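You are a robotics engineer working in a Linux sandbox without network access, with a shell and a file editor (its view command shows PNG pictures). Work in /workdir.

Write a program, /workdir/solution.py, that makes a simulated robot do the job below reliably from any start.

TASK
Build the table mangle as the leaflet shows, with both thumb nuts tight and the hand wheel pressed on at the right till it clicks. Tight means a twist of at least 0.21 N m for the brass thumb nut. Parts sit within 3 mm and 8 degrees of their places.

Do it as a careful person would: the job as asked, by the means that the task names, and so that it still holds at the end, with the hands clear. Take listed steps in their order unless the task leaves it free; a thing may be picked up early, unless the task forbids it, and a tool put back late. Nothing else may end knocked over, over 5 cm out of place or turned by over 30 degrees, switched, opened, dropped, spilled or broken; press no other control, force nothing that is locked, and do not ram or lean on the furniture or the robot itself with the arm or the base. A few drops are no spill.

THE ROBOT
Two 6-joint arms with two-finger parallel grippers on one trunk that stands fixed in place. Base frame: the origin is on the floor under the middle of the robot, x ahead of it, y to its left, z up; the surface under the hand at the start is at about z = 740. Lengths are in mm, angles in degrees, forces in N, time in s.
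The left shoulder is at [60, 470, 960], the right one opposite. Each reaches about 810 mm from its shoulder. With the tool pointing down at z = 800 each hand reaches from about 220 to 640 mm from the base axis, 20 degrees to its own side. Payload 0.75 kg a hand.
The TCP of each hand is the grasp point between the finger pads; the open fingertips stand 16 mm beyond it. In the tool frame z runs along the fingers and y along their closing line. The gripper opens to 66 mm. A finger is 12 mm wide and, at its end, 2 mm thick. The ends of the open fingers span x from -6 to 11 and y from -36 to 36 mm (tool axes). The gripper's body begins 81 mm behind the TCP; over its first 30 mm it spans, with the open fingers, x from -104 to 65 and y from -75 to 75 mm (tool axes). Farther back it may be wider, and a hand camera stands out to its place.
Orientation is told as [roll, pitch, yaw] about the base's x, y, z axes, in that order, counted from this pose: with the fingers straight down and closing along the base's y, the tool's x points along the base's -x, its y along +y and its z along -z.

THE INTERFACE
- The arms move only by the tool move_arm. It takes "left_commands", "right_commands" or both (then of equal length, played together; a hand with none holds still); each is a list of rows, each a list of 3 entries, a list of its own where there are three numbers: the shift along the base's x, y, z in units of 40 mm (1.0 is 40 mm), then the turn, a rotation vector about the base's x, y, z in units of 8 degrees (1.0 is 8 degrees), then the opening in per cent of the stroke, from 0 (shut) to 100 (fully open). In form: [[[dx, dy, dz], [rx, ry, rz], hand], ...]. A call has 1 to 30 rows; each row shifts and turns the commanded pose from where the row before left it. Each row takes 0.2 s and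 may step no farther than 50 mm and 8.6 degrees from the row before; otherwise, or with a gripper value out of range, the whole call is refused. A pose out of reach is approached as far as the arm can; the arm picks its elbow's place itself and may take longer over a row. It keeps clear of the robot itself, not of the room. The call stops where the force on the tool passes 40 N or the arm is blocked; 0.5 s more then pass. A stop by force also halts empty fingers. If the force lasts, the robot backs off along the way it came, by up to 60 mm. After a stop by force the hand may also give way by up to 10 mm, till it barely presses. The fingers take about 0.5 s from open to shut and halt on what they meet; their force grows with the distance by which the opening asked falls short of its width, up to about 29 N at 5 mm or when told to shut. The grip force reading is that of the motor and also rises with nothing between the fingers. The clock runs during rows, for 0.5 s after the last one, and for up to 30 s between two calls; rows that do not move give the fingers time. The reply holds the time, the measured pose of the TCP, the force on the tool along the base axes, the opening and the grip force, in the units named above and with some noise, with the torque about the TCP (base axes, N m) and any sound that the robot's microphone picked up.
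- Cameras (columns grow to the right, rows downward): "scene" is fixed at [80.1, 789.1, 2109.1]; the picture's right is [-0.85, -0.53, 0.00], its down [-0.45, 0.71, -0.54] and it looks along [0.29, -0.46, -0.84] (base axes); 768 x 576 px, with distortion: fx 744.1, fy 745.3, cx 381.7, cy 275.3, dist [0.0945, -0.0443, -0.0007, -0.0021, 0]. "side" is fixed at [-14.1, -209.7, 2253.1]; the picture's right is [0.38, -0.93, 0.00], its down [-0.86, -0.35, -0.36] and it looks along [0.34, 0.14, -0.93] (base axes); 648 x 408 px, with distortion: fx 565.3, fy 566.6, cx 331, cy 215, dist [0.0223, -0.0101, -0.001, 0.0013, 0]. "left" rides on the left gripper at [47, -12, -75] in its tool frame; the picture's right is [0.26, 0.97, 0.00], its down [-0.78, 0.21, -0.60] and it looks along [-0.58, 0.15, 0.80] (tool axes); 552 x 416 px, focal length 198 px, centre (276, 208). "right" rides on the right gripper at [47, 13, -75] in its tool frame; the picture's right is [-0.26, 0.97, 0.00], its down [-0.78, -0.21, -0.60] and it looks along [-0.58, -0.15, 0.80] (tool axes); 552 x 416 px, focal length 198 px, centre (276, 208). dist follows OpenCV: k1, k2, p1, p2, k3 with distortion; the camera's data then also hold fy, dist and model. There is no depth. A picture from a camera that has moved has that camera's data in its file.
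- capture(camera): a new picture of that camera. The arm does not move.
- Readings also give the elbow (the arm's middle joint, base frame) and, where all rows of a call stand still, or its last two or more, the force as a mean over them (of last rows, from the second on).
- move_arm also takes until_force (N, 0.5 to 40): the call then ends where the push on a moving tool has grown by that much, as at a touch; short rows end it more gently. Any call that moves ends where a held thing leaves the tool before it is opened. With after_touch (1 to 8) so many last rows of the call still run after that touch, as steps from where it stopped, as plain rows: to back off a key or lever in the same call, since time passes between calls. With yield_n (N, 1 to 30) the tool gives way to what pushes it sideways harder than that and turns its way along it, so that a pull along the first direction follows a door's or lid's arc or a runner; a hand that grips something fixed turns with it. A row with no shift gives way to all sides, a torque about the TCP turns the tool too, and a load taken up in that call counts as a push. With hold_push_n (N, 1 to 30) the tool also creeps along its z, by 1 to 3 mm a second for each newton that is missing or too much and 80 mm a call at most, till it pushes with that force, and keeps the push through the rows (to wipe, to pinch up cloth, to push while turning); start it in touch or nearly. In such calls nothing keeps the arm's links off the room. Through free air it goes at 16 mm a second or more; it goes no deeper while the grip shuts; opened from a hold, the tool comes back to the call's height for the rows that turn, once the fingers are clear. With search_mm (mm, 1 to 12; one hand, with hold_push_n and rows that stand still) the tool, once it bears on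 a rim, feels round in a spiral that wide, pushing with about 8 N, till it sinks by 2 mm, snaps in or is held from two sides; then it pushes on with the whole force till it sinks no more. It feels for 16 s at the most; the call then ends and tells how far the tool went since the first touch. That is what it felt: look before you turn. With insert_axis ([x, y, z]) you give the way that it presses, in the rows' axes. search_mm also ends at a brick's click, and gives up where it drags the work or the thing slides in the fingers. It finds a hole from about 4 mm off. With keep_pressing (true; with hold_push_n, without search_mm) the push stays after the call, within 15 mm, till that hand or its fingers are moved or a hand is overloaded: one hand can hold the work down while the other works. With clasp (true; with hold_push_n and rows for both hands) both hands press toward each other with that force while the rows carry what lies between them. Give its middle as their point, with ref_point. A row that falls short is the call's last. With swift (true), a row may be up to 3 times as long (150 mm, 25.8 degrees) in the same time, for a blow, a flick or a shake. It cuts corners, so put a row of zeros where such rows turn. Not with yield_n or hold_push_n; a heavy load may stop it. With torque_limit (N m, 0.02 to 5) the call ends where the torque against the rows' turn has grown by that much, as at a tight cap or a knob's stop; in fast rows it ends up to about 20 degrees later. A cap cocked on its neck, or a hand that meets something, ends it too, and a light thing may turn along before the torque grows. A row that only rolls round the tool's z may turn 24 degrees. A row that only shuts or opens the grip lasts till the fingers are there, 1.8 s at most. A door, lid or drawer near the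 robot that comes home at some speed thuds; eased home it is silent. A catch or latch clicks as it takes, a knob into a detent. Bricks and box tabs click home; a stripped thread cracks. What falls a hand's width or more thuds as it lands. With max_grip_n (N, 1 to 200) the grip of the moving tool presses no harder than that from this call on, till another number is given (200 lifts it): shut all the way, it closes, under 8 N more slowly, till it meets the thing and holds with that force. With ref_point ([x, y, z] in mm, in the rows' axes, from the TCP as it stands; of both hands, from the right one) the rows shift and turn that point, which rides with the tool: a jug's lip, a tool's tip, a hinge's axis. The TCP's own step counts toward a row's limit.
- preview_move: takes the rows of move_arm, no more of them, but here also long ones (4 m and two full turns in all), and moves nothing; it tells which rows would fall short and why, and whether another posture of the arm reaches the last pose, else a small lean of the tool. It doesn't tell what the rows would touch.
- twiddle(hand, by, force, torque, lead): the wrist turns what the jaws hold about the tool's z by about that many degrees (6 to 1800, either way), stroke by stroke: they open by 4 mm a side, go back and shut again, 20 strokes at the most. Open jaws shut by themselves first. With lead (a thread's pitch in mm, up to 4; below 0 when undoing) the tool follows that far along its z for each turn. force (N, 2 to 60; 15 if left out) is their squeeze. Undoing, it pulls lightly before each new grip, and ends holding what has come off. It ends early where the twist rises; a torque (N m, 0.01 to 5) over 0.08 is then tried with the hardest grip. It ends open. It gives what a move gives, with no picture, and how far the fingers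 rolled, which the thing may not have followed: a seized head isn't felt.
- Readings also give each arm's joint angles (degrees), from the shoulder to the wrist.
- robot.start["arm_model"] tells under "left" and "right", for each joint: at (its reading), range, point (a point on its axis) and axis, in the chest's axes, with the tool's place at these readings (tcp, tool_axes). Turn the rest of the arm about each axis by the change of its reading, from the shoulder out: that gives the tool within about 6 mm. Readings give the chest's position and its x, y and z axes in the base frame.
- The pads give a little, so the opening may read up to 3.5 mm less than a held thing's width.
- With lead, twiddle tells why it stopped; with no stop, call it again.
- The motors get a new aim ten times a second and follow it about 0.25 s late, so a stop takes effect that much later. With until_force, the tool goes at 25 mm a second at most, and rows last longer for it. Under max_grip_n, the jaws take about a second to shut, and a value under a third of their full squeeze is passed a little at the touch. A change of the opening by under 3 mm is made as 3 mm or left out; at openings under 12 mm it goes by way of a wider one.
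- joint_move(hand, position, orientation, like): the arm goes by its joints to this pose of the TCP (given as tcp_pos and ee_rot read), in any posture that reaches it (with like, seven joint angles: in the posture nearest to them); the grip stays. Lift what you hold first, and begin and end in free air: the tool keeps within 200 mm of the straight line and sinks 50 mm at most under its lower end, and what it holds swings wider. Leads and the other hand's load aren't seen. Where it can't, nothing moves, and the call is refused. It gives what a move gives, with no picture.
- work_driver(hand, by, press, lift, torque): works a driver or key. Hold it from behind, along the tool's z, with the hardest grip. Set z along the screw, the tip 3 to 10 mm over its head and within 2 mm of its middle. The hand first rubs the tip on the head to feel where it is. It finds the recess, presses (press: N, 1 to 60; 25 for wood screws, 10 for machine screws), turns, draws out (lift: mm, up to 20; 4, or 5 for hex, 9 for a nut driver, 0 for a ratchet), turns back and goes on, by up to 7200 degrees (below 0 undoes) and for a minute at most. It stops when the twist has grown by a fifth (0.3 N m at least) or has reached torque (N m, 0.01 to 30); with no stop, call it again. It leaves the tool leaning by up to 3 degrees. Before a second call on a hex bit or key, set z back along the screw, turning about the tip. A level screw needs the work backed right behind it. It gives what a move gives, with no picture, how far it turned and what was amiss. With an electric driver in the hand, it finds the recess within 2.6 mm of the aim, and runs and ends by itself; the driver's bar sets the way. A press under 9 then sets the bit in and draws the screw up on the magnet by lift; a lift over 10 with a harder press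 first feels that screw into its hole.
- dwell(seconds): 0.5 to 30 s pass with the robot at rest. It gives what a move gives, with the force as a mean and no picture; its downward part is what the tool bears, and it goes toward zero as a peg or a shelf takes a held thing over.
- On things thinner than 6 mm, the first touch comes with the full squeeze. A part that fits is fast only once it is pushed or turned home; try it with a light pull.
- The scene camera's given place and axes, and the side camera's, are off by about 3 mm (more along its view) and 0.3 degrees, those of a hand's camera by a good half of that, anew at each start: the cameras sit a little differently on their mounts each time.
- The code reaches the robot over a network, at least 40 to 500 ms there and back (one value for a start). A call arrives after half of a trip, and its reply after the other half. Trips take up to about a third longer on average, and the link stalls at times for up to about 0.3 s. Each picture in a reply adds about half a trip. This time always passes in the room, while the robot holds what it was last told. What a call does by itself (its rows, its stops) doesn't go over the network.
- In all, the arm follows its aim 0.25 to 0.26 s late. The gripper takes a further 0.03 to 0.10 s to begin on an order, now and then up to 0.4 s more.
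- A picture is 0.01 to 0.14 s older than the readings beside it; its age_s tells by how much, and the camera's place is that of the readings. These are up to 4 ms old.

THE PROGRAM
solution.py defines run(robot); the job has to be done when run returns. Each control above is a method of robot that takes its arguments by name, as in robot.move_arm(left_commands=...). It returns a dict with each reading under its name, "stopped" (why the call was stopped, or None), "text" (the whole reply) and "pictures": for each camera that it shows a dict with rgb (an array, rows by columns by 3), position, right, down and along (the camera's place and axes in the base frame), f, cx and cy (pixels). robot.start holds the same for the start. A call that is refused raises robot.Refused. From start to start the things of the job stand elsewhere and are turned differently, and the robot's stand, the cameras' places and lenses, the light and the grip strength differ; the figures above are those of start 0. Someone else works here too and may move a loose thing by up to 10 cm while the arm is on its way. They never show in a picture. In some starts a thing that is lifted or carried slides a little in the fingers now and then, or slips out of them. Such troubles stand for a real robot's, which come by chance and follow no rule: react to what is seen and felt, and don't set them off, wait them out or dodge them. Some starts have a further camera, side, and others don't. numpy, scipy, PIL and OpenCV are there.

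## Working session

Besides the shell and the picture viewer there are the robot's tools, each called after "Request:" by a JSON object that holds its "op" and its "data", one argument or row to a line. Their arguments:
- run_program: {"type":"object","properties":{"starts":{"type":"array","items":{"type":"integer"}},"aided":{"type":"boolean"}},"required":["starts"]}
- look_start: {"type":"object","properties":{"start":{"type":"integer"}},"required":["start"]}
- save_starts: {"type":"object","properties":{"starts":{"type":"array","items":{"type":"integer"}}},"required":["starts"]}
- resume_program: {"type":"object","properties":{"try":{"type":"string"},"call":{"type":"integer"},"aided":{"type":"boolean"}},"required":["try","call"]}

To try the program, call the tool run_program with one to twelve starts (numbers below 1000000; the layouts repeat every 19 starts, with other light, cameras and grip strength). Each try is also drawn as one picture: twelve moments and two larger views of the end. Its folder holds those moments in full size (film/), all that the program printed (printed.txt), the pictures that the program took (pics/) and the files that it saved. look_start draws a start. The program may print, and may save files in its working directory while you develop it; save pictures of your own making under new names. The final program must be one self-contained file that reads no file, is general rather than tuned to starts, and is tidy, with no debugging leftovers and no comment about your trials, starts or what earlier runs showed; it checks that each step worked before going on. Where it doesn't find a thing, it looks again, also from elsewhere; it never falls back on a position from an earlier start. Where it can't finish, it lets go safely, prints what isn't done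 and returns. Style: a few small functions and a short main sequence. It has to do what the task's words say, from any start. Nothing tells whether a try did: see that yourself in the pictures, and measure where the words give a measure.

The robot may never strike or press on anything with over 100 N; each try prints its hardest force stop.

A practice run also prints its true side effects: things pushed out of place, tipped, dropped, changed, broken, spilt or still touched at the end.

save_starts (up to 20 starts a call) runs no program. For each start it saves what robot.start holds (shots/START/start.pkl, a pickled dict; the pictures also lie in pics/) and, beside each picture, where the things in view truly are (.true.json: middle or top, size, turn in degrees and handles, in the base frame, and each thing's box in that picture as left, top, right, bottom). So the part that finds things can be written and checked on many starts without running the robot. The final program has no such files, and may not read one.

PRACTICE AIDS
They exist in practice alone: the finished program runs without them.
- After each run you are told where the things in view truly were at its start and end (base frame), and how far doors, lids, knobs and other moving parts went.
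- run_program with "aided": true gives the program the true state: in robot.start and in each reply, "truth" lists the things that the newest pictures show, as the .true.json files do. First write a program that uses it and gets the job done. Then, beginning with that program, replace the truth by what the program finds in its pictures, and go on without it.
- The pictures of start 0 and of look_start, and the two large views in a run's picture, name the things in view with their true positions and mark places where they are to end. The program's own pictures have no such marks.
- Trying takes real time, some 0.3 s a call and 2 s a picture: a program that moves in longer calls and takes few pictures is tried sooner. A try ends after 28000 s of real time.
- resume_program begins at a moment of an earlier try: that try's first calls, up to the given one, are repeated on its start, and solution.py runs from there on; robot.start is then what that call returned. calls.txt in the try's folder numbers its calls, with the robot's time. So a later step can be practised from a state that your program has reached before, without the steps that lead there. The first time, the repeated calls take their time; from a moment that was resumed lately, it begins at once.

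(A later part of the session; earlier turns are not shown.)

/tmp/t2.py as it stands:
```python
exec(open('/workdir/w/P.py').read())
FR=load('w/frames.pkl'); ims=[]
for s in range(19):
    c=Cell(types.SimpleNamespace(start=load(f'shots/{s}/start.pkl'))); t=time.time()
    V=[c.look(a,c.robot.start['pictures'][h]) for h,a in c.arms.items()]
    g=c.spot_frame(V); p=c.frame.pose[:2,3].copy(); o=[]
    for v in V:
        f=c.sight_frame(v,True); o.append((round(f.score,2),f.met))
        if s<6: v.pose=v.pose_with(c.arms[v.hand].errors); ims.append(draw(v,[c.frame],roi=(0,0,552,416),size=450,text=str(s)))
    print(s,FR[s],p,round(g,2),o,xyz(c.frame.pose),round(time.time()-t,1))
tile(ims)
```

```bash
cd /workdir && grep -v '^$' runs/016_start20/printed.txt | cut -c1-260 | head -80; cat w/t2.py; wc -l src/*.py
```

```text
[0.8, 0.6, -0.2] [ 0.8  0.7 -0.2]
[1 1s] dt 1.2 dq [-11.  -1. -20.   0.  10. -11.] left [-0.03 -0.84 -0.9  -0.01  0.07 -0.1 ] None []
[2 3s] dt 1.6 dq [-40. -21.  14.  -0.   0. -40.] left [ 0.04 -1.19  0.13 -0.07 -0.06  0.1 ] None []
[3 5s] dt 2.6 dq [  0.  -1.   0.  -0.  -0. 140.] left [-0.   -1.03 -0.14  0.   -0.07  0.2 ] None []
[4 10s] dt 4.3 dq [  -0.   -1.   -0.    0.   -0. -280.] left [-0.12 -0.95 -0.21  0.19 -0.04 -0.4 ] None []
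[5 12s] dt 2.6 dq [ -0.  -1.  -0.   0. -90. 140.] left [-0.02 -0.96 -0.21  1.3  -1.01 -1.2 ] None []
[6 14s] dt 1.2 dq [ -0.  -1.  -0.   1. -21.  -1.] left [ 0.03 -0.94 -0.21 -0.7  -0.7   0.9 ] None []
[7 16s] dt 2.0 dq [  0.  -1.  -0.  59. -31.  51.] left [ 0.   -0.96 -0.24  0.69 -0.37 -0.5 ] None []
[8 19s] dt 3.9 dq [  20.    9.   10. -159.  100. -140.] left [ 0.18 -0.31  0.09 -0.8   0.3   0.1 ] None []
[9 25s] dt 5.4 dq [   0.   -0.    0.  239. -110.  180.] left [ 0.   -0.41 -0.27  0.19 -0.16  0.2 ] None []
[10 28s] dt 3.2 dq [  20.   10.   -5. -120.  110.  -90.] left [ 0.23 -0.48 -0.62 -0.39 -0.12  0.1 ] None []
[11 29s] dt 0.9 dq [1. 1. 0. 1. 1. 1.] left [ 0.08 -0.47  0.19  0.19 -0.12  0.  ] None []
[12 30s] dt 0.8 dq [ 0. -0.  0.  0. -0.  0.] left [ 0.07 -0.47  0.18  0.19 -0.13  0.  ] None []
[13 30s] dt 0.8 dq [ 0. -0.  0.  0. -0.  0.] left [ 0.07 -0.47  0.18  0.19 -0.13  0.  ] None []
[14 31s] dt 0.8 dq [ 0. -0.  0.  0. -0.  0.] left [ 0.07 -0.47  0.18  0.19 -0.13  0.  ] None []
[15 32s] dt 0.8 dq [-1. -1. -1. -1. -1. -1.] left [ 0.02 -1.48 -0.63 -0.09 -0.63 -0.2 ] None []
[16 33s] dt 0.8 dq [ 0. -1. -1. -0. -1. -0.] left [ 0.02 -1.46 -0.66 -0.09 -0.45 -0.1 ] None []
[17 35s] dt 1.9 dq [-60.  -1. -51.  -0.  -0.  -0.] left [ 0.05 -1.33 -1.3  -0.19 -0.14  0.3 ] None []
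[18 37s] dt 2.2 dq [70. -1. -1. -0. -0.  0.] left [ 0.1  -0.79  0.29  0.1  -0.63 -0.3 ] None []
[19 38s] dt 1.4 dq [  0.  14. -11.   0.  29.  -0.] left [-0.04 -1.3   1.19  0.42 -0.92 -0.3 ] None []
[20 39s] dt 0.8 dq [-0. -1. -2.  0. -1. -0.] left [-0.04 -1.08  0.39  0.18 -0.63  0.1 ] None []
[21 40s] dt 0.8 dq [-0. -1. -2.  0. -1.  0.] left [-0.02 -1.08  0.09  0.09 -0.55  0.1 ] None []
[22 42s] dt 2.0 dq [-50. -36.  61. -20.   9.   0.] left [-0.22 -1.35  0.19 -0.01  0.06  0.1 ] None []
cpu 0 calls 22
def job(robot):
    c=Cell(robot); a=c.arms['left']; c.frame.pose=c.table.pose=shift(590,100,740)
    def jm(q):
        T=forward('left',q); R=T[:3,:3]@inv(turn(Y,180)[:3,:3]); t=robot.t
        try:
            r=robot.joint_move(hand='left',position=T[:3,3].tolist(),orientation=Rotation.from_matrix(R).as_euler('xyz',degrees=True).tolist(),like=np.insert(q,2,0).tolist()); q0=a.q; a.read(r)
            with np.printoptions(precision=2): say(f'dt {robot.t-t:.1f}','dq',np.round(q-q0),'left',q-a.q,r['stopped'],[l for l in r['text'].split('\n') if not l.startswith(('left_','right_','t:','chest'))])
        except robot.Refused as e: say('refused',q,e)
    print(robot.start['left_ee_rot'],Rotation.from_matrix(forward('left',a.q)[:3,:3]@inv(turn(Y,180)[:3,:3])).as_euler('xyz',degrees=True))
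    for q in ([40,10,60,0,100,40],PARKED,[0,-10,75,0,100,140],[0,-10,75,0,100,-140],[0,-10,75,0,10,0],[0,-10,75,0,-10,0],[0,-10,75,60,-40,50],[20,0,85,-100,60,-90],[20,0,85,140,-50,90],[40,10,80,20,60,0],[41,11,81,21,61,1],[41,11,81,21,61,1],[41,11,81,21,61,1],[41,11,81,21,61,1],[40,10,80,20,60,0],[40,10,80,20,60,0],[-20,10,30,20,60,0],[50,10,30,20,60,0],[50,25,19,20,90,0],[50,25,16,20,90,0],[50,25,14,20,90,0],PARKED):
        jm(np.array(q,float))
run=recorded(job)
   65 src/a_geo.py
   51 src/b_kin.py
  117 src/c_shape.py
   59 src/d_models.py
  254 src/e_vision.py
  139 src/f_arm.py
  101 src/g_parts.py
  211 src/h_cell.py
  172 src/i_plan.py
   78 src/j_find.py
  178 src/k_hand.py
   24 src/m_job.py
 1449 total
```

```bash
cd /workdir && cat src/a_geo.py src/b_kin.py src/f_arm.py
```

```text
"""Builds the table mangle with two arms, guided by the hand cameras.

Lengths are in mm and angles in degrees; a pose is a 4 x 4 matrix in the base frame.
"""
import collections
import itertools

import cv2
import numpy as np
from numpy.linalg import inv, norm
from scipy.optimize import least_squares
from scipy.spatial import ConvexHull
from scipy.spatial.transform import Rotation


class Trouble(Exception):
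    """A step did not work out."""


# ---------------------------------------------------------------- poses

X, Y, Z = 0, 1, 2


def turn(axis, degrees):
    """Rotation(s) about a coordinate axis."""
    a = np.radians(degrees)
    i, j = (axis + 1) % 3, (axis + 2) % 3
    T = np.tile(np.eye(4), np.shape(a) + (1, 1))
    T[..., i, i] = T[..., j, j] = np.cos(a)
    T[..., j, i], T[..., i, j] = np.sin(a), -np.sin(a)
    return T


def shift(x=0, y=0, z=0):
    T = np.eye(4)
    T[:3, 3] = x, y, z
    return T


def carry(T, points):
    """The points as seen from outside the pose(s) T."""
    return points @ np.swapaxes(T[..., :3, :3], -1, -2) + T[..., None, :3, 3]


def pose_of(step):
    """Pose(s) from a shift and a rotation vector."""
    T = np.tile(np.eye(4), step.shape[:-1] + (1, 1))
    T[..., :3, 3], T[..., :3, :3] = step[..., :3], Rotation.from_rotvec(step[..., 3:], degrees=True).as_matrix()
    return T


def step_between(A, B):
    """Shift and rotation vector, in base axes, that lead from pose(s) A to B."""
    spin = Rotation.from_matrix(B[..., :3, :3] @ np.swapaxes(A[..., :3, :3], -1, -2))
    return np.concatenate([B[..., :3, 3] - A[..., :3, 3], spin.as_rotvec(degrees=True)], -1)


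def stepped(T, step):
    """Pose T after a shift and a turn about its own origin, both in base axes."""
    return shift(*T[:3, 3]) @ pose_of(step) @ shift(*-T[:3, 3]) @ T


def unit(v):
    return v / np.maximum(norm(v, axis=-1, keepdims=True), 1e-9)
# ---------------------------------------------------------------- kinematics

SIDE = {'left': -1, 'right': 1}
UPPER_ARM, FOREARM, HAND_LENGTH = (60, 0, 300), 300, 199.7


def shoulder(hand):
    return np.array([60, -470 * SIDE[hand], 960.0])


def links(hand, q):
    """Poses of upper arm, forearm, wrist and tool for joint angles q."""
    s, q = SIDE[hand], np.moveaxis(np.asarray(q, float), -1, 0)
    upper = shift(*shoulder(hand)) @ turn(Z, s * q[0]) @ turn(Y, q[1])
    fore = upper @ shift(*UPPER_ARM) @ turn(Y, q[2])
    wrist = fore @ shift(z=FOREARM) @ turn(Z, s * q[3]) @ turn(Y, q[4])
    return upper, fore, wrist, wrist @ turn(Z, s * q[5]) @ shift(z=HAND_LENGTH)


def forward(hand, q):
    return links(hand, q)[3]


def inverse(hand, T, bend):
    """Joint angles for tool pose(s) T, the wrist bent by the sign of bend; NaN if out of reach."""
    s, a, b = SIDE[hand], norm(UPPER_ARM), FOREARM
    w = T[..., :3, 3] - HAND_LENGTH * T[..., :3, 2] - shoulder(hand)
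    d, crook = norm(w, axis=-1), np.arctan2(UPPER_ARM[0], UPPER_ARM[2])
    with np.errstate(invalid='ignore'):
        elbow = np.arccos((d * d - a * a - b * b) / (2 * a * b)) + crook
        lift = np.arccos(w[..., 2] / d) - np.arccos((d * d + a * a - b * b) / (2 * a * d)) - crook
    waist = np.arctan2(w[..., 1], w[..., 0])
    M = turn(Y, -np.degrees(lift + elbow)) @ turn(Z, -np.degrees(waist)) @ T
    k = np.where(np.asarray(bend) < 0, -1, 1)
    return np.degrees(np.stack([s * waist, lift, elbow,
                                s * np.arctan2(k * M[..., 1, 2], k * M[..., 0, 2]),
                                k * np.arccos(np.clip(M[..., 2, 2], -1, 1)),
                                s * np.arctan2(k * M[..., 2, 1], -k * M[..., 2, 0])], -1))


def jacobian(hand, q):
    """Tool step per degree of each joint (6 x 6)."""
    return step_between(forward(hand, q), forward(hand, q + 0.01 * np.eye(6))).T / 0.01


def leeway(q):
    """Degrees left to the nearest joint limit or singular posture; negative if there are none."""
    q = np.moveaxis(q, -1, 0)
    room = [110 - abs(q[0]), 68 - q[1], q[1] + 60, q[2] - 18, 160 - q[2], 168 - abs(q[3]),
            abs(q[4]) - 10, 116 - q[4], q[4] + 98, 168 - abs(q[5])]
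    return np.nan_to_num(np.min(room, axis=0), nan=-99)
# ---------------------------------------------------------------- moving one arm

STROKE = 66.0
DEAD_BAND = np.array([0.13, 0.87, 0.42, 0.15, 0.12, 0.15])
AIM_SCATTER = np.array([0.6, 0.6, 0.6, 0.08, 0.08, 0.08])
ROUGH, FINE = np.array([4, 4, 6, 2, 2, 2]), np.array([0.8, 0.8, 2, 1, 1, 1])


class Arm:
    """One arm. Poses are true ones; joint angles are as the arm reads them.

    A joint only moves once its aim is a dead band ahead of it, so the arm keeps track of how
    far each joint is wound up and leads its aims by that much."""

    def __init__(self, robot, hand):
        self.robot, self.hand = robot, hand
        self.errors, self.drift, self.opening, self.load = np.zeros(15), np.eye(4), 100, None
        self.band, self.wound, self.wound_doubt = DEAD_BAND.copy(), np.zeros(6), np.ones(6)
        self.read(robot.start)
        picture = robot.start['pictures'][hand]
        self.focal, self.centre = picture['f'], np.array([picture['cx'], picture['cy']])
        self.mount = inv(forward(hand, self.q)) @ camera_pose(picture)
        self.table_tone = None

    def read(self, reply):
        q = np.delete(reply[self.hand + '_joint angles'], 2)
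        J, miss = jacobian(self.hand, q)[:3], reply[self.hand + '_tcp_pos'] - forward(self.hand, q)[:3, 3]
        self.q = q + J.T @ np.linalg.solve(J @ J.T + 12 * np.eye(3), miss)
        self.width, self.reply = reply[self.hand + '_grip_width'], reply

    def base(self):
        return self.drift @ shift(*self.errors[12:])

    def tool(self, q=None):
        return self.base() @ forward(self.hand, (self.q if q is None else q) + self.errors[:6])

    def joints(self, tool, bend=None):
        bend = self.q[4] if bend is None else bend
        return inverse(self.hand, inv(self.base()) @ tool, bend) - self.errors[:6]

    def camera_in_tool(self):
        return self.mount @ pose_of(self.errors[6:12])

    def pieces(self, q, width):
        """Shapes of the arm, with their poses at joint angles q and the spacing to test them at."""
        upper, fore, _, tool = (self.base() @ link for link in links(self.hand, q + self.errors[:6]))
        return [(UPPER_LINK, upper, 25), (FORE_LINK, fore, 12), *hand_pieces(self.hand, tool, width)]

    def bodies(self):
        return [Body(shape, pose) for shape, pose, _ in self.pieces(self.q, self.width)]

    def send(self, steps, **options):
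        """Plays tool steps as rows; raises Trouble if the arm is stopped."""
        rows = []
        for step in steps:
            count = int(max(norm(step[:3]) / 48, norm(step[3:]) / 8.3)) + 1
            rows += [[(step[:3] / 40 / count).tolist(), (step[3:] / 8 / count).tolist(), self.opening]] * count
        for i in range(0, len(rows), 30):
            self.read(self.robot.move_arm(**{self.hand + '_commands': rows[i:i + 30]}, **options))
            if self.reply['stopped']:
                self.wound_doubt += 1
                raise Trouble(f'the {self.hand} arm was stopped: {self.reply["stopped"]}')

    def drive(self, path, learn=True, **options):
        """Goes through the joint angles of the path, one row each."""
        scatter = np.minimum(np.linalg.pinv(jacobian(self.hand, path[-1])) ** 2 @ AIM_SCATTER ** 2, 0.5)
        aims, start, wound = [self.q + self.wound], self.q, np.clip(self.wound, -self.band, self.band)
        for before, q in zip([start, *path], path):
            asked = abs(q - before) > 0.3 * np.sqrt(scatter) / len(path)
            wound = np.where(asked, np.sign(q - before) * self.band, wound * 0.5 ** (1 / len(path)))
            aims.append(q + wound)
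        poses = forward(self.hand, np.array(aims))
        self.wound_doubt += (0.02 * abs(path[-1] - start).max()) ** 2 + (0.1 * (wound - self.wound)) ** 2
        self.send(step_between(poses[:-1], poses[1:]), **options)
        self.wound = aims[-1] - self.q
        if learn:
            moved = self.q - start if len(path) == 1 else np.where(asked, wound, 0) / self.band
            stuck = np.where(asked, path[-1] - self.q + 0.5 * np.sign(wound) * np.sqrt(scatter + self.wound_doubt), 0)
            gain = self.wound_doubt / (self.wound_doubt + scatter)
            slid = abs(moved) > 0.04
            self.wound -= gain * np.where(slid, self.wound - np.sign(moved) * self.band,
                                          stuck if len(path) == 1 else self.wound - wound)
            self.wound_doubt *= np.where(slid, 1 - gain, 1)

    def sweep(self, corners, pace=1.0):
        """Goes along straight lines in joint space, starting and ending gently."""
        path = []
        for a, b in zip([self.q, *corners], corners):
            tools = self.tool(np.linspace(a, b, 9))
            steps = step_between(tools[:-1], tools[1:])
            rows = max(norm(steps[:, :3], axis=1).max() / 5.2, norm(steps[:, 3:], axis=1).max() / 0.95,
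                       abs(b - a).max() / 9)
            t = np.linspace(0, 1, int(rows * 1.15 / pace) + 3)[1:]
            path += list(a + np.outer(0.7 * t + 0.3 * t * t * (3 - 2 * t), b - a))
        self.drive(path)

    def line(self, start, goal, spacing):
        """Joint angles along the straight line between two tool poses."""
        step = step_between(start, goal)
        count = int(max(norm(step[:3]), 2 * norm(step[3:])) / spacing) + 1
        return self.joints(np.array([stepped(start, step * (k + 1) / count) for k in range(count)]))

    def glide(self, goal, spacing=8, **options):
        """Goes straight to the tool pose, by about spacing mm a row."""
        path = self.line(self.tool(), goal, spacing)
        if np.isnan(path).any() or abs(np.diff([self.q, *path], axis=0)).max() > 45:
            raise Trouble(f'the {self.hand} arm cannot go straight there')
        self.drive(list(path), **options)

    def settle(self, goal, within=FINE, tries=7, point=np.eye(4), **options):
        """Corrects until the pose point, which rides with the tool, is where the goal puts it.

        Returns the step that is left."""
        for k in range(tries + 1):
            here = self.tool() @ point
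            miss = step_between(here, goal @ point)
            if norm(miss / within) < 1 or k == tries:
                return miss
            J = step_between(here, self.tool(self.q + 0.01 * np.eye(6)) @ point).T / 0.01 / within[:, None]
            damping = np.diag([1, 3, 1, 1, 1, 1]) * 0.06 / within[3] ** 2
            self.drive([self.q + np.linalg.solve(J.T @ J + damping, J.T @ (miss / within))], **options)

    def set_fingers(self, width, **options):
        self.opening = float(np.clip(100 * width / STROKE, 0, 100))
        self.send([np.zeros(6)] * 2, **options)

    def feel_friction(self):
        """Measures the dead bands by rocking all joints in free air."""
        start, ends, swing = self.q, [], np.array([1.5, 3.5, 3, 2, 2, 2])
        for a, b in itertools.pairwise([0, -1, 0, -1, 0, -1, 0]):
            poses = forward(self.hand, start + swing * np.linspace(a, b, 4)[:, None])
            self.send(step_between(poses[:-1], poses[1:]))
            ends.append(self.q)
        self.band = np.clip((swing - abs(np.diff(ends, axis=0)).mean(0)) / 2, DEAD_BAND / 2, DEAD_BAND * 4)
        self.wound = self.band.copy()


def hand_pieces(hand, tool, width):
    return [(PALM[hand], tool, 9), *[(FINGER, pose, 4) for pose in finger_poses(tool, width)]]
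```

```bash
cd /workdir && cat src/c_shape.py src/d_models.py src/e_vision.py
```

```text
# ---------------------------------------------------------------- shapes


def box(x0, x1, y0, y1, z0, z1):
    return np.array(list(itertools.product((x0, x1), (y0, y1), (z0, z1))), float)


def rod(radius, z0, z1, x=0, y=0, tip=None, sides=20):
    """Upright cylinder, or cone that narrows to the radius tip."""
    a = np.linspace(0, 2 * np.pi, sides, endpoint=False)
    ring = np.c_[np.cos(a), np.sin(a), 0 * a] * (1 + 3.3 / sides ** 2)
    return np.vstack([ring * radius + [x, y, z0], ring * (tip or radius) + [x, y, z1]])


def axle(radius, y0, y1, tip=None):
    return rod(radius, y0, y1, tip=tip)[:, [0, 2, 1]]


def mirrored(points, axis):
    return [points, points * np.where(np.arange(3) == axis, -1, 1)]


class Shape:
    """Convex solids, each with a colour. A 'hole' only adds its rim to the outline."""

    def __init__(self, **colours):
        solids = [(ConvexHull(p), colour) for colour, group in colours.items() for p in group]
        edges = [(*edge, colour) for hull, colour in solids for edge in self.edges_of(hull)]
        self.points, self.along, self.face_a, self.face_b, self.edge_colour = map(np.array, zip(*edges))
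        self.hulls, names = zip(*[s for s in solids if s[1] != 'hole'])
        self.colours = np.array(names + ('',))
        planes = [np.unique(hull.equations.round(4), axis=0) for hull in self.hulls]
        self.planes = np.array([np.resize(p, (max(map(len, planes)), 4)) for p in planes])
        self.plane_counts = [len(p) for p in planes]
        self.low = np.array([hull.min_bound for hull in self.hulls])
        self.high = np.array([hull.max_bound for hull in self.hulls])
        self.corners = box(*np.c_[self.low.min(0), self.high.max(0)].ravel())
        self.middle = self.corners.mean(0)
        self.radius = norm(self.corners[0] - self.middle)
        self.skins = {}

    @staticmethod
    def edges_of(hull):
        """Samples along the edges: place, direction and the normals of both faces."""
        normals, spacing = hull.equations[:, :3], np.clip(hull.area ** 0.5 / 25, 2, 4)
        for f, (corners, neighbours) in enumerate(zip(hull.simplices, hull.neighbors)):
            for k, g in enumerate(neighbours):
                if g > f and normals[f] @ normals[g] < 0.9999:
                    a, b = hull.points[np.delete(corners, k)]
                    count = max(1, round(norm(b - a) / spacing))
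                    for t in (np.arange(count) + 0.5) / count:
                        yield a + t * (b - a), unit(b - a), normals[f], normals[g]

    def skin(self, spacing):
        """Points all over the surface."""
        if spacing not in self.skins:
            cloud = [hull.points for hull in self.hulls] + [self.points[self.edge_colour != 'hole']]
            for a, b, c in (hull.points[t] for hull in self.hulls for t in hull.simplices):
                u, v = np.meshgrid(*[np.linspace(0, 1, int(1.5 * norm(e - a) / spacing) + 2) for e in (b, c)])
                cloud.append(a + np.outer(u[u + v <= 1], b - a) + np.outer(v[u + v <= 1], c - a))
            cloud = np.vstack(cloud)
            self.skins[spacing] = cloud[np.unique(cloud // spacing, axis=0, return_index=True)[1]]
        return self.skins[spacing]

    def gap(self, points, far):
        """Distance of the points from the shape, up to far; negative inside."""
        gap = np.full(len(points), float(far))
        near = np.flatnonzero(((points > self.corners[0] - far) & (points < self.corners[-1] + far)).all(1))
        for planes, count, low, high in zip(self.planes, self.plane_counts, self.low, self.high):
            i = near[((points[near] > low - far) & (points[near] < high + far)).all(1)]
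            if len(i):
                gap[i] = np.minimum(gap[i], (points[i] @ planes[:count, :3].T + planes[:count, 3]).max(1))
        return gap

    def cast(self, eye, rays):
        """Where the rays first meet the shape: multiple of the ray, colour and normal."""
        rays = np.where(abs(rays) < 1e-9, 1e-9, rays)
        a, b = (self.low - eye) / rays[:, None], (self.high - eye) / rays[:, None]
        ray, solid = np.nonzero(np.maximum(np.minimum(a, b).max(2), 0) < np.maximum(a, b).min(2))
        planes = self.planes[solid]
        slope = np.einsum('npk,nk->np', planes[..., :3], rays[ray]) + 1e-12
        t = -(planes[..., :3] @ eye + planes[..., 3]) / slope
        entries = np.where(slope < 0, t, -np.inf)
        entry = entries.max(1, initial=-np.inf)
        hit = np.flatnonzero((entry > 0) & (entry < np.where(slope > 0, t, np.inf).min(1, initial=np.inf)))
        hit = hit[np.argsort(-entry[hit])]
        depth, which, normal = np.full(len(rays), np.inf), np.full(len(rays), -1), np.zeros_like(rays)
        depth[ray[hit]], which[ray[hit]] = entry[hit], solid[hit]
        normal[ray[hit]] = planes[hit, entries[hit].argmax(1), :3]
        return depth, self.colours[which], normal


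class Body:
    """A shape at a pose."""

    def __init__(self, shape, pose=None):
        self.shape, self.pose = shape, pose

    def middle(self):
        return carry(self.pose, self.shape.middle[None])[0]

    def cast(self, eye, rays):
        return self.shape.cast(carry(inv(self.pose), eye[None])[0], rays @ self.pose[:3, :3])


def gaps(shape, poses, bodies, spacing=5, far=20):
    """Least distance, up to far, between the shape at each of the poses and the bodies."""
    least = np.full(len(poses), float(far))
    for body in bodies:
        T = inv(body.pose) @ poses
        corners = carry(T, shape.corners)
        near = np.flatnonzero(((corners.max(1) > body.shape.corners[0] - far)
                               & (corners.min(1) < body.shape.corners[-1] + far)).all(1))
        if len(near):
            points = carry(T[near], shape.skin(spacing)).reshape(-1, 3)
            least[near] = np.minimum(least[near], body.shape.gap(points, far).reshape(len(near), -1).min(1))
    return least
# ---------------------------------------------------------------- the robot and the things

# A finger's y counts outward from its pad.
FINGER = Shape(hand=[np.vstack([box(-2.5, 8, 0, 2.5, 16, 16), box(-6, 11.5, 1, 8, 0, 0),
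                                box(-22, 19, 4.5, 23, -40, -40)]),
                     box(-25, 22, 5, 27, -74, -40), axle(13, 5, 26) + [18, 0, -52]])
PALM = {hand: Shape(hand=[box(-26, 26, -76, 76, -105, -73), box(-39, 39, -45, 45, -140, -73),
                          box(38, 66, 12 * s - 12, 12 * s + 12, -96, -72),
                          box(-113, -39, -28, 28, -140, -95), box(-38, 38, -38, 38, -235, -140)])
        for hand, s in SIDE.items()}
UPPER_LINK = Shape(hand=[box(-45, 45, -50, 50, -40, 340), box(0, 100, -50, 50, 260, 340)])
FORE_LINK = Shape(hand=[box(-38, 38, -42, 42, -40, 320)])
PLATFORM = Body(Shape(hand=[box(-300, 185, -700, 700, 0, 840)]), np.eye(4))
TABLE = Shape(table=[box(-272, 450, -700, 700, -100, 0)])


def finger_poses(tool, width):
    out = np.eye(4) + np.multiply.outer(width / 2, shift(y=1) - np.eye(4))
    return [tool @ out, tool @ np.diag([1., -1, 1, 1]) @ out]


def both_ways(points):
    return [piece for half in mirrored(points, X) for piece in mirrored(half, Y)]


def wall(a, b, inner_a, inner_b, height):
    return np.array([[*corner, z] for corner in (a, b, inner_a, inner_b) for z in (0, height)])


# The frame's origin lies on the table, midway between the slots; y runs along the rollers.
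# Each part has the frame's axes as it sits in the mangle, but for the wheel, whose axis is z.
FRAME = Shape(green=[box(-69.5, 48.6, -124.5, 124.5, 2, 10), *mirrored(box(-26, 26, 87.6, 102.6, 10, 49), Y),
                     *mirrored(box(-63.2, -26, 87.6, 102.6, 10, 66), Y), *both_ways(box(13, 26, 87.6, 102.6, 49, 166))],
              steel=[*mirrored(rod(3.4, 66, 83, -52, 95, 2.5), Y),
                     rod(2.3, 166, 190.3, -19.5, 95), rod(2.3, 166, 190.3, 19.5, -95)])
LEAFLET = Shape(white=[carry(turn(Y, 33), box(0, 3, -214, 214, 0, 317))])
LEAFLET_ZONE = Shape(white=[np.vstack([box(95, 450, -620, 50, 0, 0), box(260, 450, -620, 50, 280, 280)])])
REST = Shape(wood=[box(-74, 74, -70, 70, 0, 8), *both_ways(box(17, 27, 52, 68, 8, 15)),
                   *both_ways(box(57.5, 67.5, 52, 68, 8, 15))])
PAN = Shape(tin=[box(-26, 26, -81, 81, 0, 2), *mirrored(box(27.5, 28.7, -78, 78, 0, 23.5), X),
                 *mirrored(box(-23, 23, 82.8, 84, 0, 23.5), Y),
                 *both_ways(wall((28.7, 78), (27, 82.3), (27.5, 78), (26.2, 81.5), 23.5)),
                 *both_ways(wall((23, 84), (27, 82.3), (23, 82.8), (26.2, 81.5), 23.5))])
BEARING = Shape(wood=[box(-12, 12, -9.1, 9.1, 0, 14.7), *mirrored(box(-18, 18, 9.1, 12.5, 0, 14.7), Y),
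                      *mirrored(box(6, 12, -9.1, 9.1, 14.7, 26.8), X), *both_ways(box(6, 18, 9.1, 12.5, 14.7, 26.8))])
GREY_ROLLER = Shape(grey=[axle(20, -75, 75)], steel=[axle(4, -141, 111), *mirrored(axle(12.3, 75, 81, 4), Y)])
CREAM_ROLLER = Shape(brass=[*mirrored(axle(11.8, 75, 103), Y), *mirrored(axle(16.9, 75, 82), Y),
                            *mirrored(axle(16.9, 82, 85.8, 11.8), Y)], cream=[axle(20, -75.2, 75.2)])
BLOCK = Shape(black=[box(-12, 12, -9.2, 9.2, 0, 18.8), *mirrored(box(-18, 18, 9.2, 12.5, 5.4, 18.8), Y)],
              steel=[rod(3.65, 18.8, 25.5), rod(3.65, 25.5, 28.8, tip=2.6)])
BUFFER = Shape(red=[rod(10.8, 0, 24)], hole=[rod(4.3, 0, 24)])
BAR = Shape(green=[box(-28, 28, -112, 112, 0, 7.7), box(-7, 7, -45, 45, 7.7, 25.5)],
            hole=[rod(3.4, 0, 7.7, -19.5, 95), rod(3.4, 0, 7.7, 19.5, -95)])
NUT = Shape(brass=[rod(7.5, 0, 6.2), rod(13.1, 6.2, 17)], hole=[rod(2.8, 0, 17)])
BOARD = Shape(wood=[box(-20.8, 20.8, -110, 110, 0, 11.5)], hole=mirrored(rod(4.35, 0, 11.5, 0, 95), Y))
RIM = np.vstack([carry(turn(Z, a), box(37, 46.3, 0, 0, 0, 9.5)) for a in (0, 22.5)])
WHEEL = Shape(red=[rod(11.7, 0, 33.5), *carry(turn(Z, np.arange(16) * 22.5), RIM),
                   *carry(turn(Z, np.arange(4) * 90), box(11, 37.5, -2.7, 2.7, 1.9, 6.8))],
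              wood=[rod(5.3, 9.5, 32, 40.7)])
# ---------------------------------------------------------------- seeing

# Colours beside the table's: centre and spread of log(R/G), log(B/G) and log(G).
COLOURS = {'green': ((-0.52, -0.16, -1.0), (0.22, 0.2, 1.0)),
           'red': ((1.1, -0.13, -1.7), (0.5, 0.35, 1.5)),
           'wood': ((0.37, -0.46, -1.1), (0.19, 0.24, 1.3)),
           'brass': ((0.36, -1.22, -0.8), (0.38, 0.4, 1.3)),
           'black': ((-0.02, 0.1, -1.8), (0.15, 0.18, 0.75)),
           'grey': ((-0.05, 0.13, -0.9), (0.1, 0.09, 0.55)),
           'tin': ((0.0, 0.14, -0.6), (0.14, 0.08, 0.8))}


def sample(image, pixels):
    """Interpolated values at an array of pixel rows."""
    return cv2.remap(image, pixels.astype(np.float32), None, cv2.INTER_LINEAR, borderMode=cv2.BORDER_REPLICATE)


class Camera:
    """A hand camera at a pose of the tool, with the fingers before it."""

    def __init__(self, arm, tool):
        self.focal, self.centre, self.in_tool, self.width = arm.focal, arm.centre, arm.camera_in_tool(), arm.width
        self.pose = tool @ self.in_tool

    def tool(self):
        return self.pose @ inv(self.in_tool)

    def eye(self):
        return self.pose[:3, 3]

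    def pixels(self, points):
        local = carry(inv(self.pose), points)
        return self.focal * local[..., :2] / np.maximum(local[..., 2:], 1e-3) + self.centre

    def rays(self, pixels):
        """Rays of unit depth through the pixels."""
        return np.c_[(pixels - self.centre) / self.focal, np.ones(len(pixels))] @ self.pose[:3, :3].T

    def shows(self, points, others=()):
        """Which points lie in the picture, hidden neither by the hand nor by other bodies."""
        pixels = self.pixels(points)
        seen = (pixels > 4).all(1) & (pixels < 2 * self.centre - [5, 28]).all(1)
        for body in [Body(FINGER, T) for T in finger_poses(self.tool(), self.width)] + list(others):
            i = np.flatnonzero(seen)
            rays, to = points[i] - self.eye(), body.middle() - self.eye()
            i = i[norm(np.cross(unit(rays), to), axis=1) < body.shape.radius]
            if len(i):
                seen[i] = body.cast(self.eye(), points[i] - self.eye())[0] > 0.995
        return seen


def camera_pose(picture):
    T = shift(*picture['position'])
    T[:3, :3] = Rotation.from_matrix(np.transpose([picture[k] for k in ('right', 'down', 'along')])).as_matrix()
    return T


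class View(Camera):
    """A picture of a hand camera."""

    def __init__(self, arm, picture):
        super().__init__(arm, arm.tool())
        self.hand, self.q, self.rgb = arm.hand, arm.q, np.float32(picture['rgb'])
        self.as_read = inv(forward(self.hand, self.q)) @ camera_pose(picture)
        self.pose = arm.drift @ self.pose_with(arm.errors)
        self.tones, self.shares = None, {}

    def pose_with(self, errors):
        """The camera's pose, given the arm's errors: those of the joints, the camera's mount and the base."""
        return shift(*errors[12:]) @ forward(self.hand, self.q + errors[:6]) @ self.as_read @ pose_of(errors[6:12])

    def balance(self, table, usual):
        """Takes the table's colour in this picture as the measure for all colours."""
        spots = carry(table, np.array(list(itertools.product(range(-220, 160, 8), range(-450, 450, 8), [0]))))
        logs = np.log(cv2.GaussianBlur(self.rgb, (0, 0), 0.6) + 6)
        tones = np.dstack([logs[..., 0] - logs[..., 1], logs[..., 2] - logs[..., 1], logs[..., 1]])
        found = sample(tones, np.vstack([self.pixels(spots[self.shows(spots)]), self.centre])[None])[0]
        found = found[found[:, 2] > np.percentile(found[:, 2], 90) - 0.4]
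        level = np.median(found, axis=0) if len(found) > 100 else np.zeros(3)
        if usual is not None:
            level = np.r_[usual[:2], level[2] if abs(level - usual)[:2].max() < 0.05 and len(found) > 100 else usual[2]]
        self.tones = np.float32(tones - level)
        return level

    def share(self, colour):
        """How much each pixel looks like the colour, from 0 to 1."""
        if colour not in self.shares:
            centre, spread = np.float32(COLOURS[colour])
            self.shares[colour] = 1 / (1 + (((self.tones - centre) / spread) ** 2).sum(2) ** 3 / 8)
        return self.shares[colour]


def outline(view, body, others, reach):
    """Edge samples that the view should show: model points, pixels, outward normals, inner colours."""
    shape, eye = body.shape, view.eye()
    sight = carry(inv(body.pose), eye[None]) - shape.points
    a, b = (sight * shape.face_a).sum(1) > 0, (sight * shape.face_b).sum(1) > 0
    i = np.flatnonzero((a != b) | (a & b & ((shape.face_a * shape.face_b).sum(1) < 0.85)))
    points = carry(body.pose, shape.points[i])
    depth = (points - eye) @ view.pose[:3, 2]
    keep = (depth > 20) & (body.cast(eye, points - eye)[0] > 1 - 0.4 / norm(points - eye, axis=1))
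    i, points, depth = i[keep], points[keep], depth[keep, None]
    pixels = view.pixels(points)
    normals = unit(view.pixels(points + shape.along[i] @ body.pose[:3, :3].T * 0.1) - pixels)[:, ::-1] * [1, -1]
    (t1, c1, n1), (t2, c2, n2) = (body.cast(eye, view.rays(pixels + s * normals)) for s in (1.2, -1.2))
    jump = abs(np.minimum(t1, 999) - np.minimum(t2, 999)) > 0.07 * depth[:, 0]
    keep = (c1 != c2) | jump | ((c1 != '') & ((n1 * n2).sum(1) < 0.85)) | (shape.edge_colour[i] == 'hole')
    normals[t1 < t2] *= -1
    inner = np.where(c1 == c2, '', np.where(t1 < t2, c1, c2))
    for s in (-min(reach, 3) - 1, 0, 2):
        keep[keep] = view.shows((eye + depth * view.rays(pixels + s * normals))[keep], others)
    return shape.points[i[keep]], pixels[keep], normals[keep], inner[keep]


def find_edges(view, pixels, normals, inner, reach):
    """Distance along each normal to the edge in the picture, and whether there is one.

    Far-reaching searches go by the colour inside, near ones by any change."""
    steps = np.arange(-reach - 1, reach + 1.01, 0.5)
    lines = pixels[:, None] + steps[:, None] * normals[:, None]
    profile = np.sqrt(sample(view.rgb, lines))
    strength = norm(profile[:, 2:] - profile[:, :-2], axis=2)
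    if reach > 3:
        strength[inner == ''] = 0
        for colour in set(inner) & set(COLOURS):
            share = sample(view.share(colour), lines[inner == colour])
            strength[inner == colour] = 4 * (share[:, :-2] - share[:, 2:])
    steps = steps[1:-1]
    best = np.clip((strength * np.exp(-0.5 * (steps / reach) ** 2)).argmax(1), 1, len(steps) - 2)
    a, b, c = (strength[np.arange(len(best)), best + k] for k in (-1, 0, 1))
    offset = steps[best] + 0.25 * np.clip((a - c) / np.minimum(a - 2 * b + c, -1e-6), -2, 2)
    return offset, (b >= a) & (b >= c) & (b > 0.4)


class Fit:
    """Moves a body so that its edges meet those in the views.

    doubt tells how far it may be off in shift and turn, along the axes of the pose pivot."""

    def __init__(self, body, views, others, doubt, pivot, reaches=(3, 2, 2), step=np.zeros(6)):
        self.pivot, self.step = pivot, step
        self.body = Body(body.shape, pivot @ pose_of(step) @ inv(pivot) @ body.pose)
        self.prior = self.weight = np.diag(1 / np.maximum(doubt, 1e-3) ** 2)
        self.expected, self.score = 0, 0
        for reach in reaches:
            matches = [m for m in (self.match(view, others, reach) for view in views) if m]
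            for _ in range(3):
                self.improve(matches, reach)
                self.body.pose = self.pivot @ pose_of(self.step) @ inv(self.pivot) @ body.pose
            self.expected = sum(m[4] for m in matches)
            self.met = sum((abs(self.misses(*m[:4])) < 1).sum() for m in matches)
            self.score = self.met / (self.expected + 10)
        self.pose = self.body.pose

    def match(self, view, others, reach):
        points, pixels, normals, inner = outline(view, self.body, others, reach)
        if len(points) > 5:
            offset, found = find_edges(view, pixels, normals, inner, reach)
            return view, points[found], normals[found], (pixels + offset[:, None] * normals)[found], len(points)

    def misses(self, view, points, normals, targets):
        return ((targets - view.pixels(carry(self.body.pose, points))) * normals).sum(1)

    def improve(self, matches, reach):
        """One robust Gauss-Newton step."""
        self.weight, pull = self.prior.copy(), -self.prior @ self.step
        for view, points, normals, targets, count in matches:
            miss, world = self.misses(view, points, normals, targets), carry(self.body.pose, points)
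            local = carry(inv(view.pose), world)
            slope = np.c_[normals, -(normals * local[:, :2]).sum(1) / local[:, 2]] * view.focal / local[:, 2:]
            slope = slope @ view.pose[:3, :3].T @ self.pivot[:3, :3]
            J = np.c_[slope, np.radians(np.cross(carry(inv(self.pivot), world) - self.step[:3], slope))]
            w = 1 / (1 + (miss / (0.3 * reach)) ** 2) / (0.3 * reach) ** 2 / max(1, count / 40)
            self.weight += J.T @ (J * w[:, None])
            pull += J.T @ (miss * w)
        self.step = self.step + np.linalg.solve(self.weight, pull)


def best_fit(body, views, others, doubt, pivot):
    """Like Fit, but begun from the most promising of many trial steps."""
    random, starts = np.random.default_rng(0), [np.zeros(6)]
    outlines = [(view, *outline(view, body, others, 3)) for view in views]
    outlines = [(view, *(a[::len(a) // 120 + 1] for a in arrays)) for view, *arrays in outlines if len(arrays[0]) > 5]

    def merit(steps):
        poses, total = pivot @ pose_of(steps) @ inv(pivot) @ body.pose, -0.004 * ((steps / doubt) ** 2).sum(1)
        for view, points, _, normals, inner in outlines:
            within, beyond = (view.pixels(carry(poses, points)) + s * normals for s in (-1.8, 1.8))
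            fit = np.tanh(norm(np.sqrt(sample(view.rgb, within)) - np.sqrt(sample(view.rgb, beyond)), axis=2) / 2)
            for colour in set(inner) & set(COLOURS):
                a, b = (sample(view.share(colour), pixels[:, inner == colour]) for pixels in (within, beyond))
                fit[:, inner == colour] += 0.7 * (a - b) + 0.3 * a
            total += fit.mean(1) / len(outlines)
        return total

    steps = random.normal(size=(1500, 6)) * doubt
    steps = steps[np.argsort(-merit(steps))[:25]]
    for scale in (0.25, 0.1):
        trials = steps[:, None] + random.normal(size=(len(steps), 40, 6)) * doubt * scale
        merits = merit(trials.reshape(-1, 6)).reshape(len(steps), -1)
        steps = trials[np.arange(len(steps)), merits.argmax(1)][np.argsort(-merits.max(1))]
    for step in steps:
        if len(starts) < 4 and all(norm((step - start) / doubt) > 0.8 for start in starts[1:]):
            starts.append(step)
    fits = [Fit(body, views, others, doubt, pivot, (3, 3, 2, 2), step) for step in starts]
    return max(fits, key=lambda fit: fit.score + 0.5 * merit(fit.step[None])[0])


def evidence(body, view, others):
    """How many more of the body's edges and colours the view shows than chance would."""
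    _, pixels, normals, inner = outline(view, body, others, 2)
    if not len(pixels):
        return 0
    offset, found = find_edges(view, pixels, normals, inner, 2)
    shares = [sample(view.share(colour), (pixels - 1.2 * normals)[None, inner == colour])
              for colour in set(inner) & set(COLOURS)]
    return (found & (abs(offset) < 1.3)).sum() - 0.35 * len(pixels) + sum((share - 0.5).sum() for share in shares)


def plan_view(shape, rest):
    """Points on top of the resting shape that have its main colour, and points around it."""
    body, corners = Body(shape, rest), carry(rest, shape.corners)
    low, high = corners.min(0), corners.max(0)
    spacing, margin = np.prod((high - low)[:2]) ** 0.5 / 8, 0.3 * high[2] + 2
    axes = [np.arange(a - margin - spacing, b + margin + 2 * spacing, spacing) for a, b in zip(low[:2], high[:2])]
    grid = np.array(list(itertools.product(*[a - a.mean() + m for a, m in zip(axes, (low + high) / 2)], [0])))
    eye = np.array([0, 0, 1e5])
    depth, colour, _ = body.cast(eye, grid - eye)
    distance = norm(grid[:, None] - grid[colour != ''], axis=2).min(1)
    inside = colour == shape.colours[0]
    ring = grid[(distance > margin + spacing / 2) & (distance <= margin + 1.5 * spacing)]
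    return eye + depth[inside, None] * (grid[inside] - eye), ring + [0, 0, high[2] / 2]


def spot(view, shape, rest, area, others):
    """Poses on the table at which the resting shape would cover its colour best, with that measure."""
    share, (inside, ring) = view.share(shape.colours[0]), plan_view(shape, rest)
    anchor = inside[norm(inside - inside.mean(0), axis=1).argmin()]
    places = area(max(3, shape.radius / 14)) + [0, 0, anchor[2]]
    places = places[sample(share, view.pixels(places)) > 0.4]
    places = places[view.shows(places, others)]
    for body in others:
        places = places[body.shape.gap(carry(inv(body.pose), places), 10) > 6]
    if not len(places):
        return []
    turns = turn(Z, np.arange(0, 360, 15 if shape.radius < 70 else 7.5)) @ shift(*-anchor)
    scores = np.array([sample(share, view.pixels(places[:, None] + carry(T, inside))).mean(1)
                       - sample(share, view.pixels(places[:, None] + carry(T, ring))).mean(1) for T in turns])
    found = []
    while len(found) < 3 and scores.max() > 0.25:
        k, i = np.unravel_index(scores.argmax(), scores.shape)
        found.append((scores[k, i], shift(*places[i]) @ turns[k] @ rest))
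        scores[:, norm(places - places[i], axis=1) < shape.radius] = 0
    return found
```

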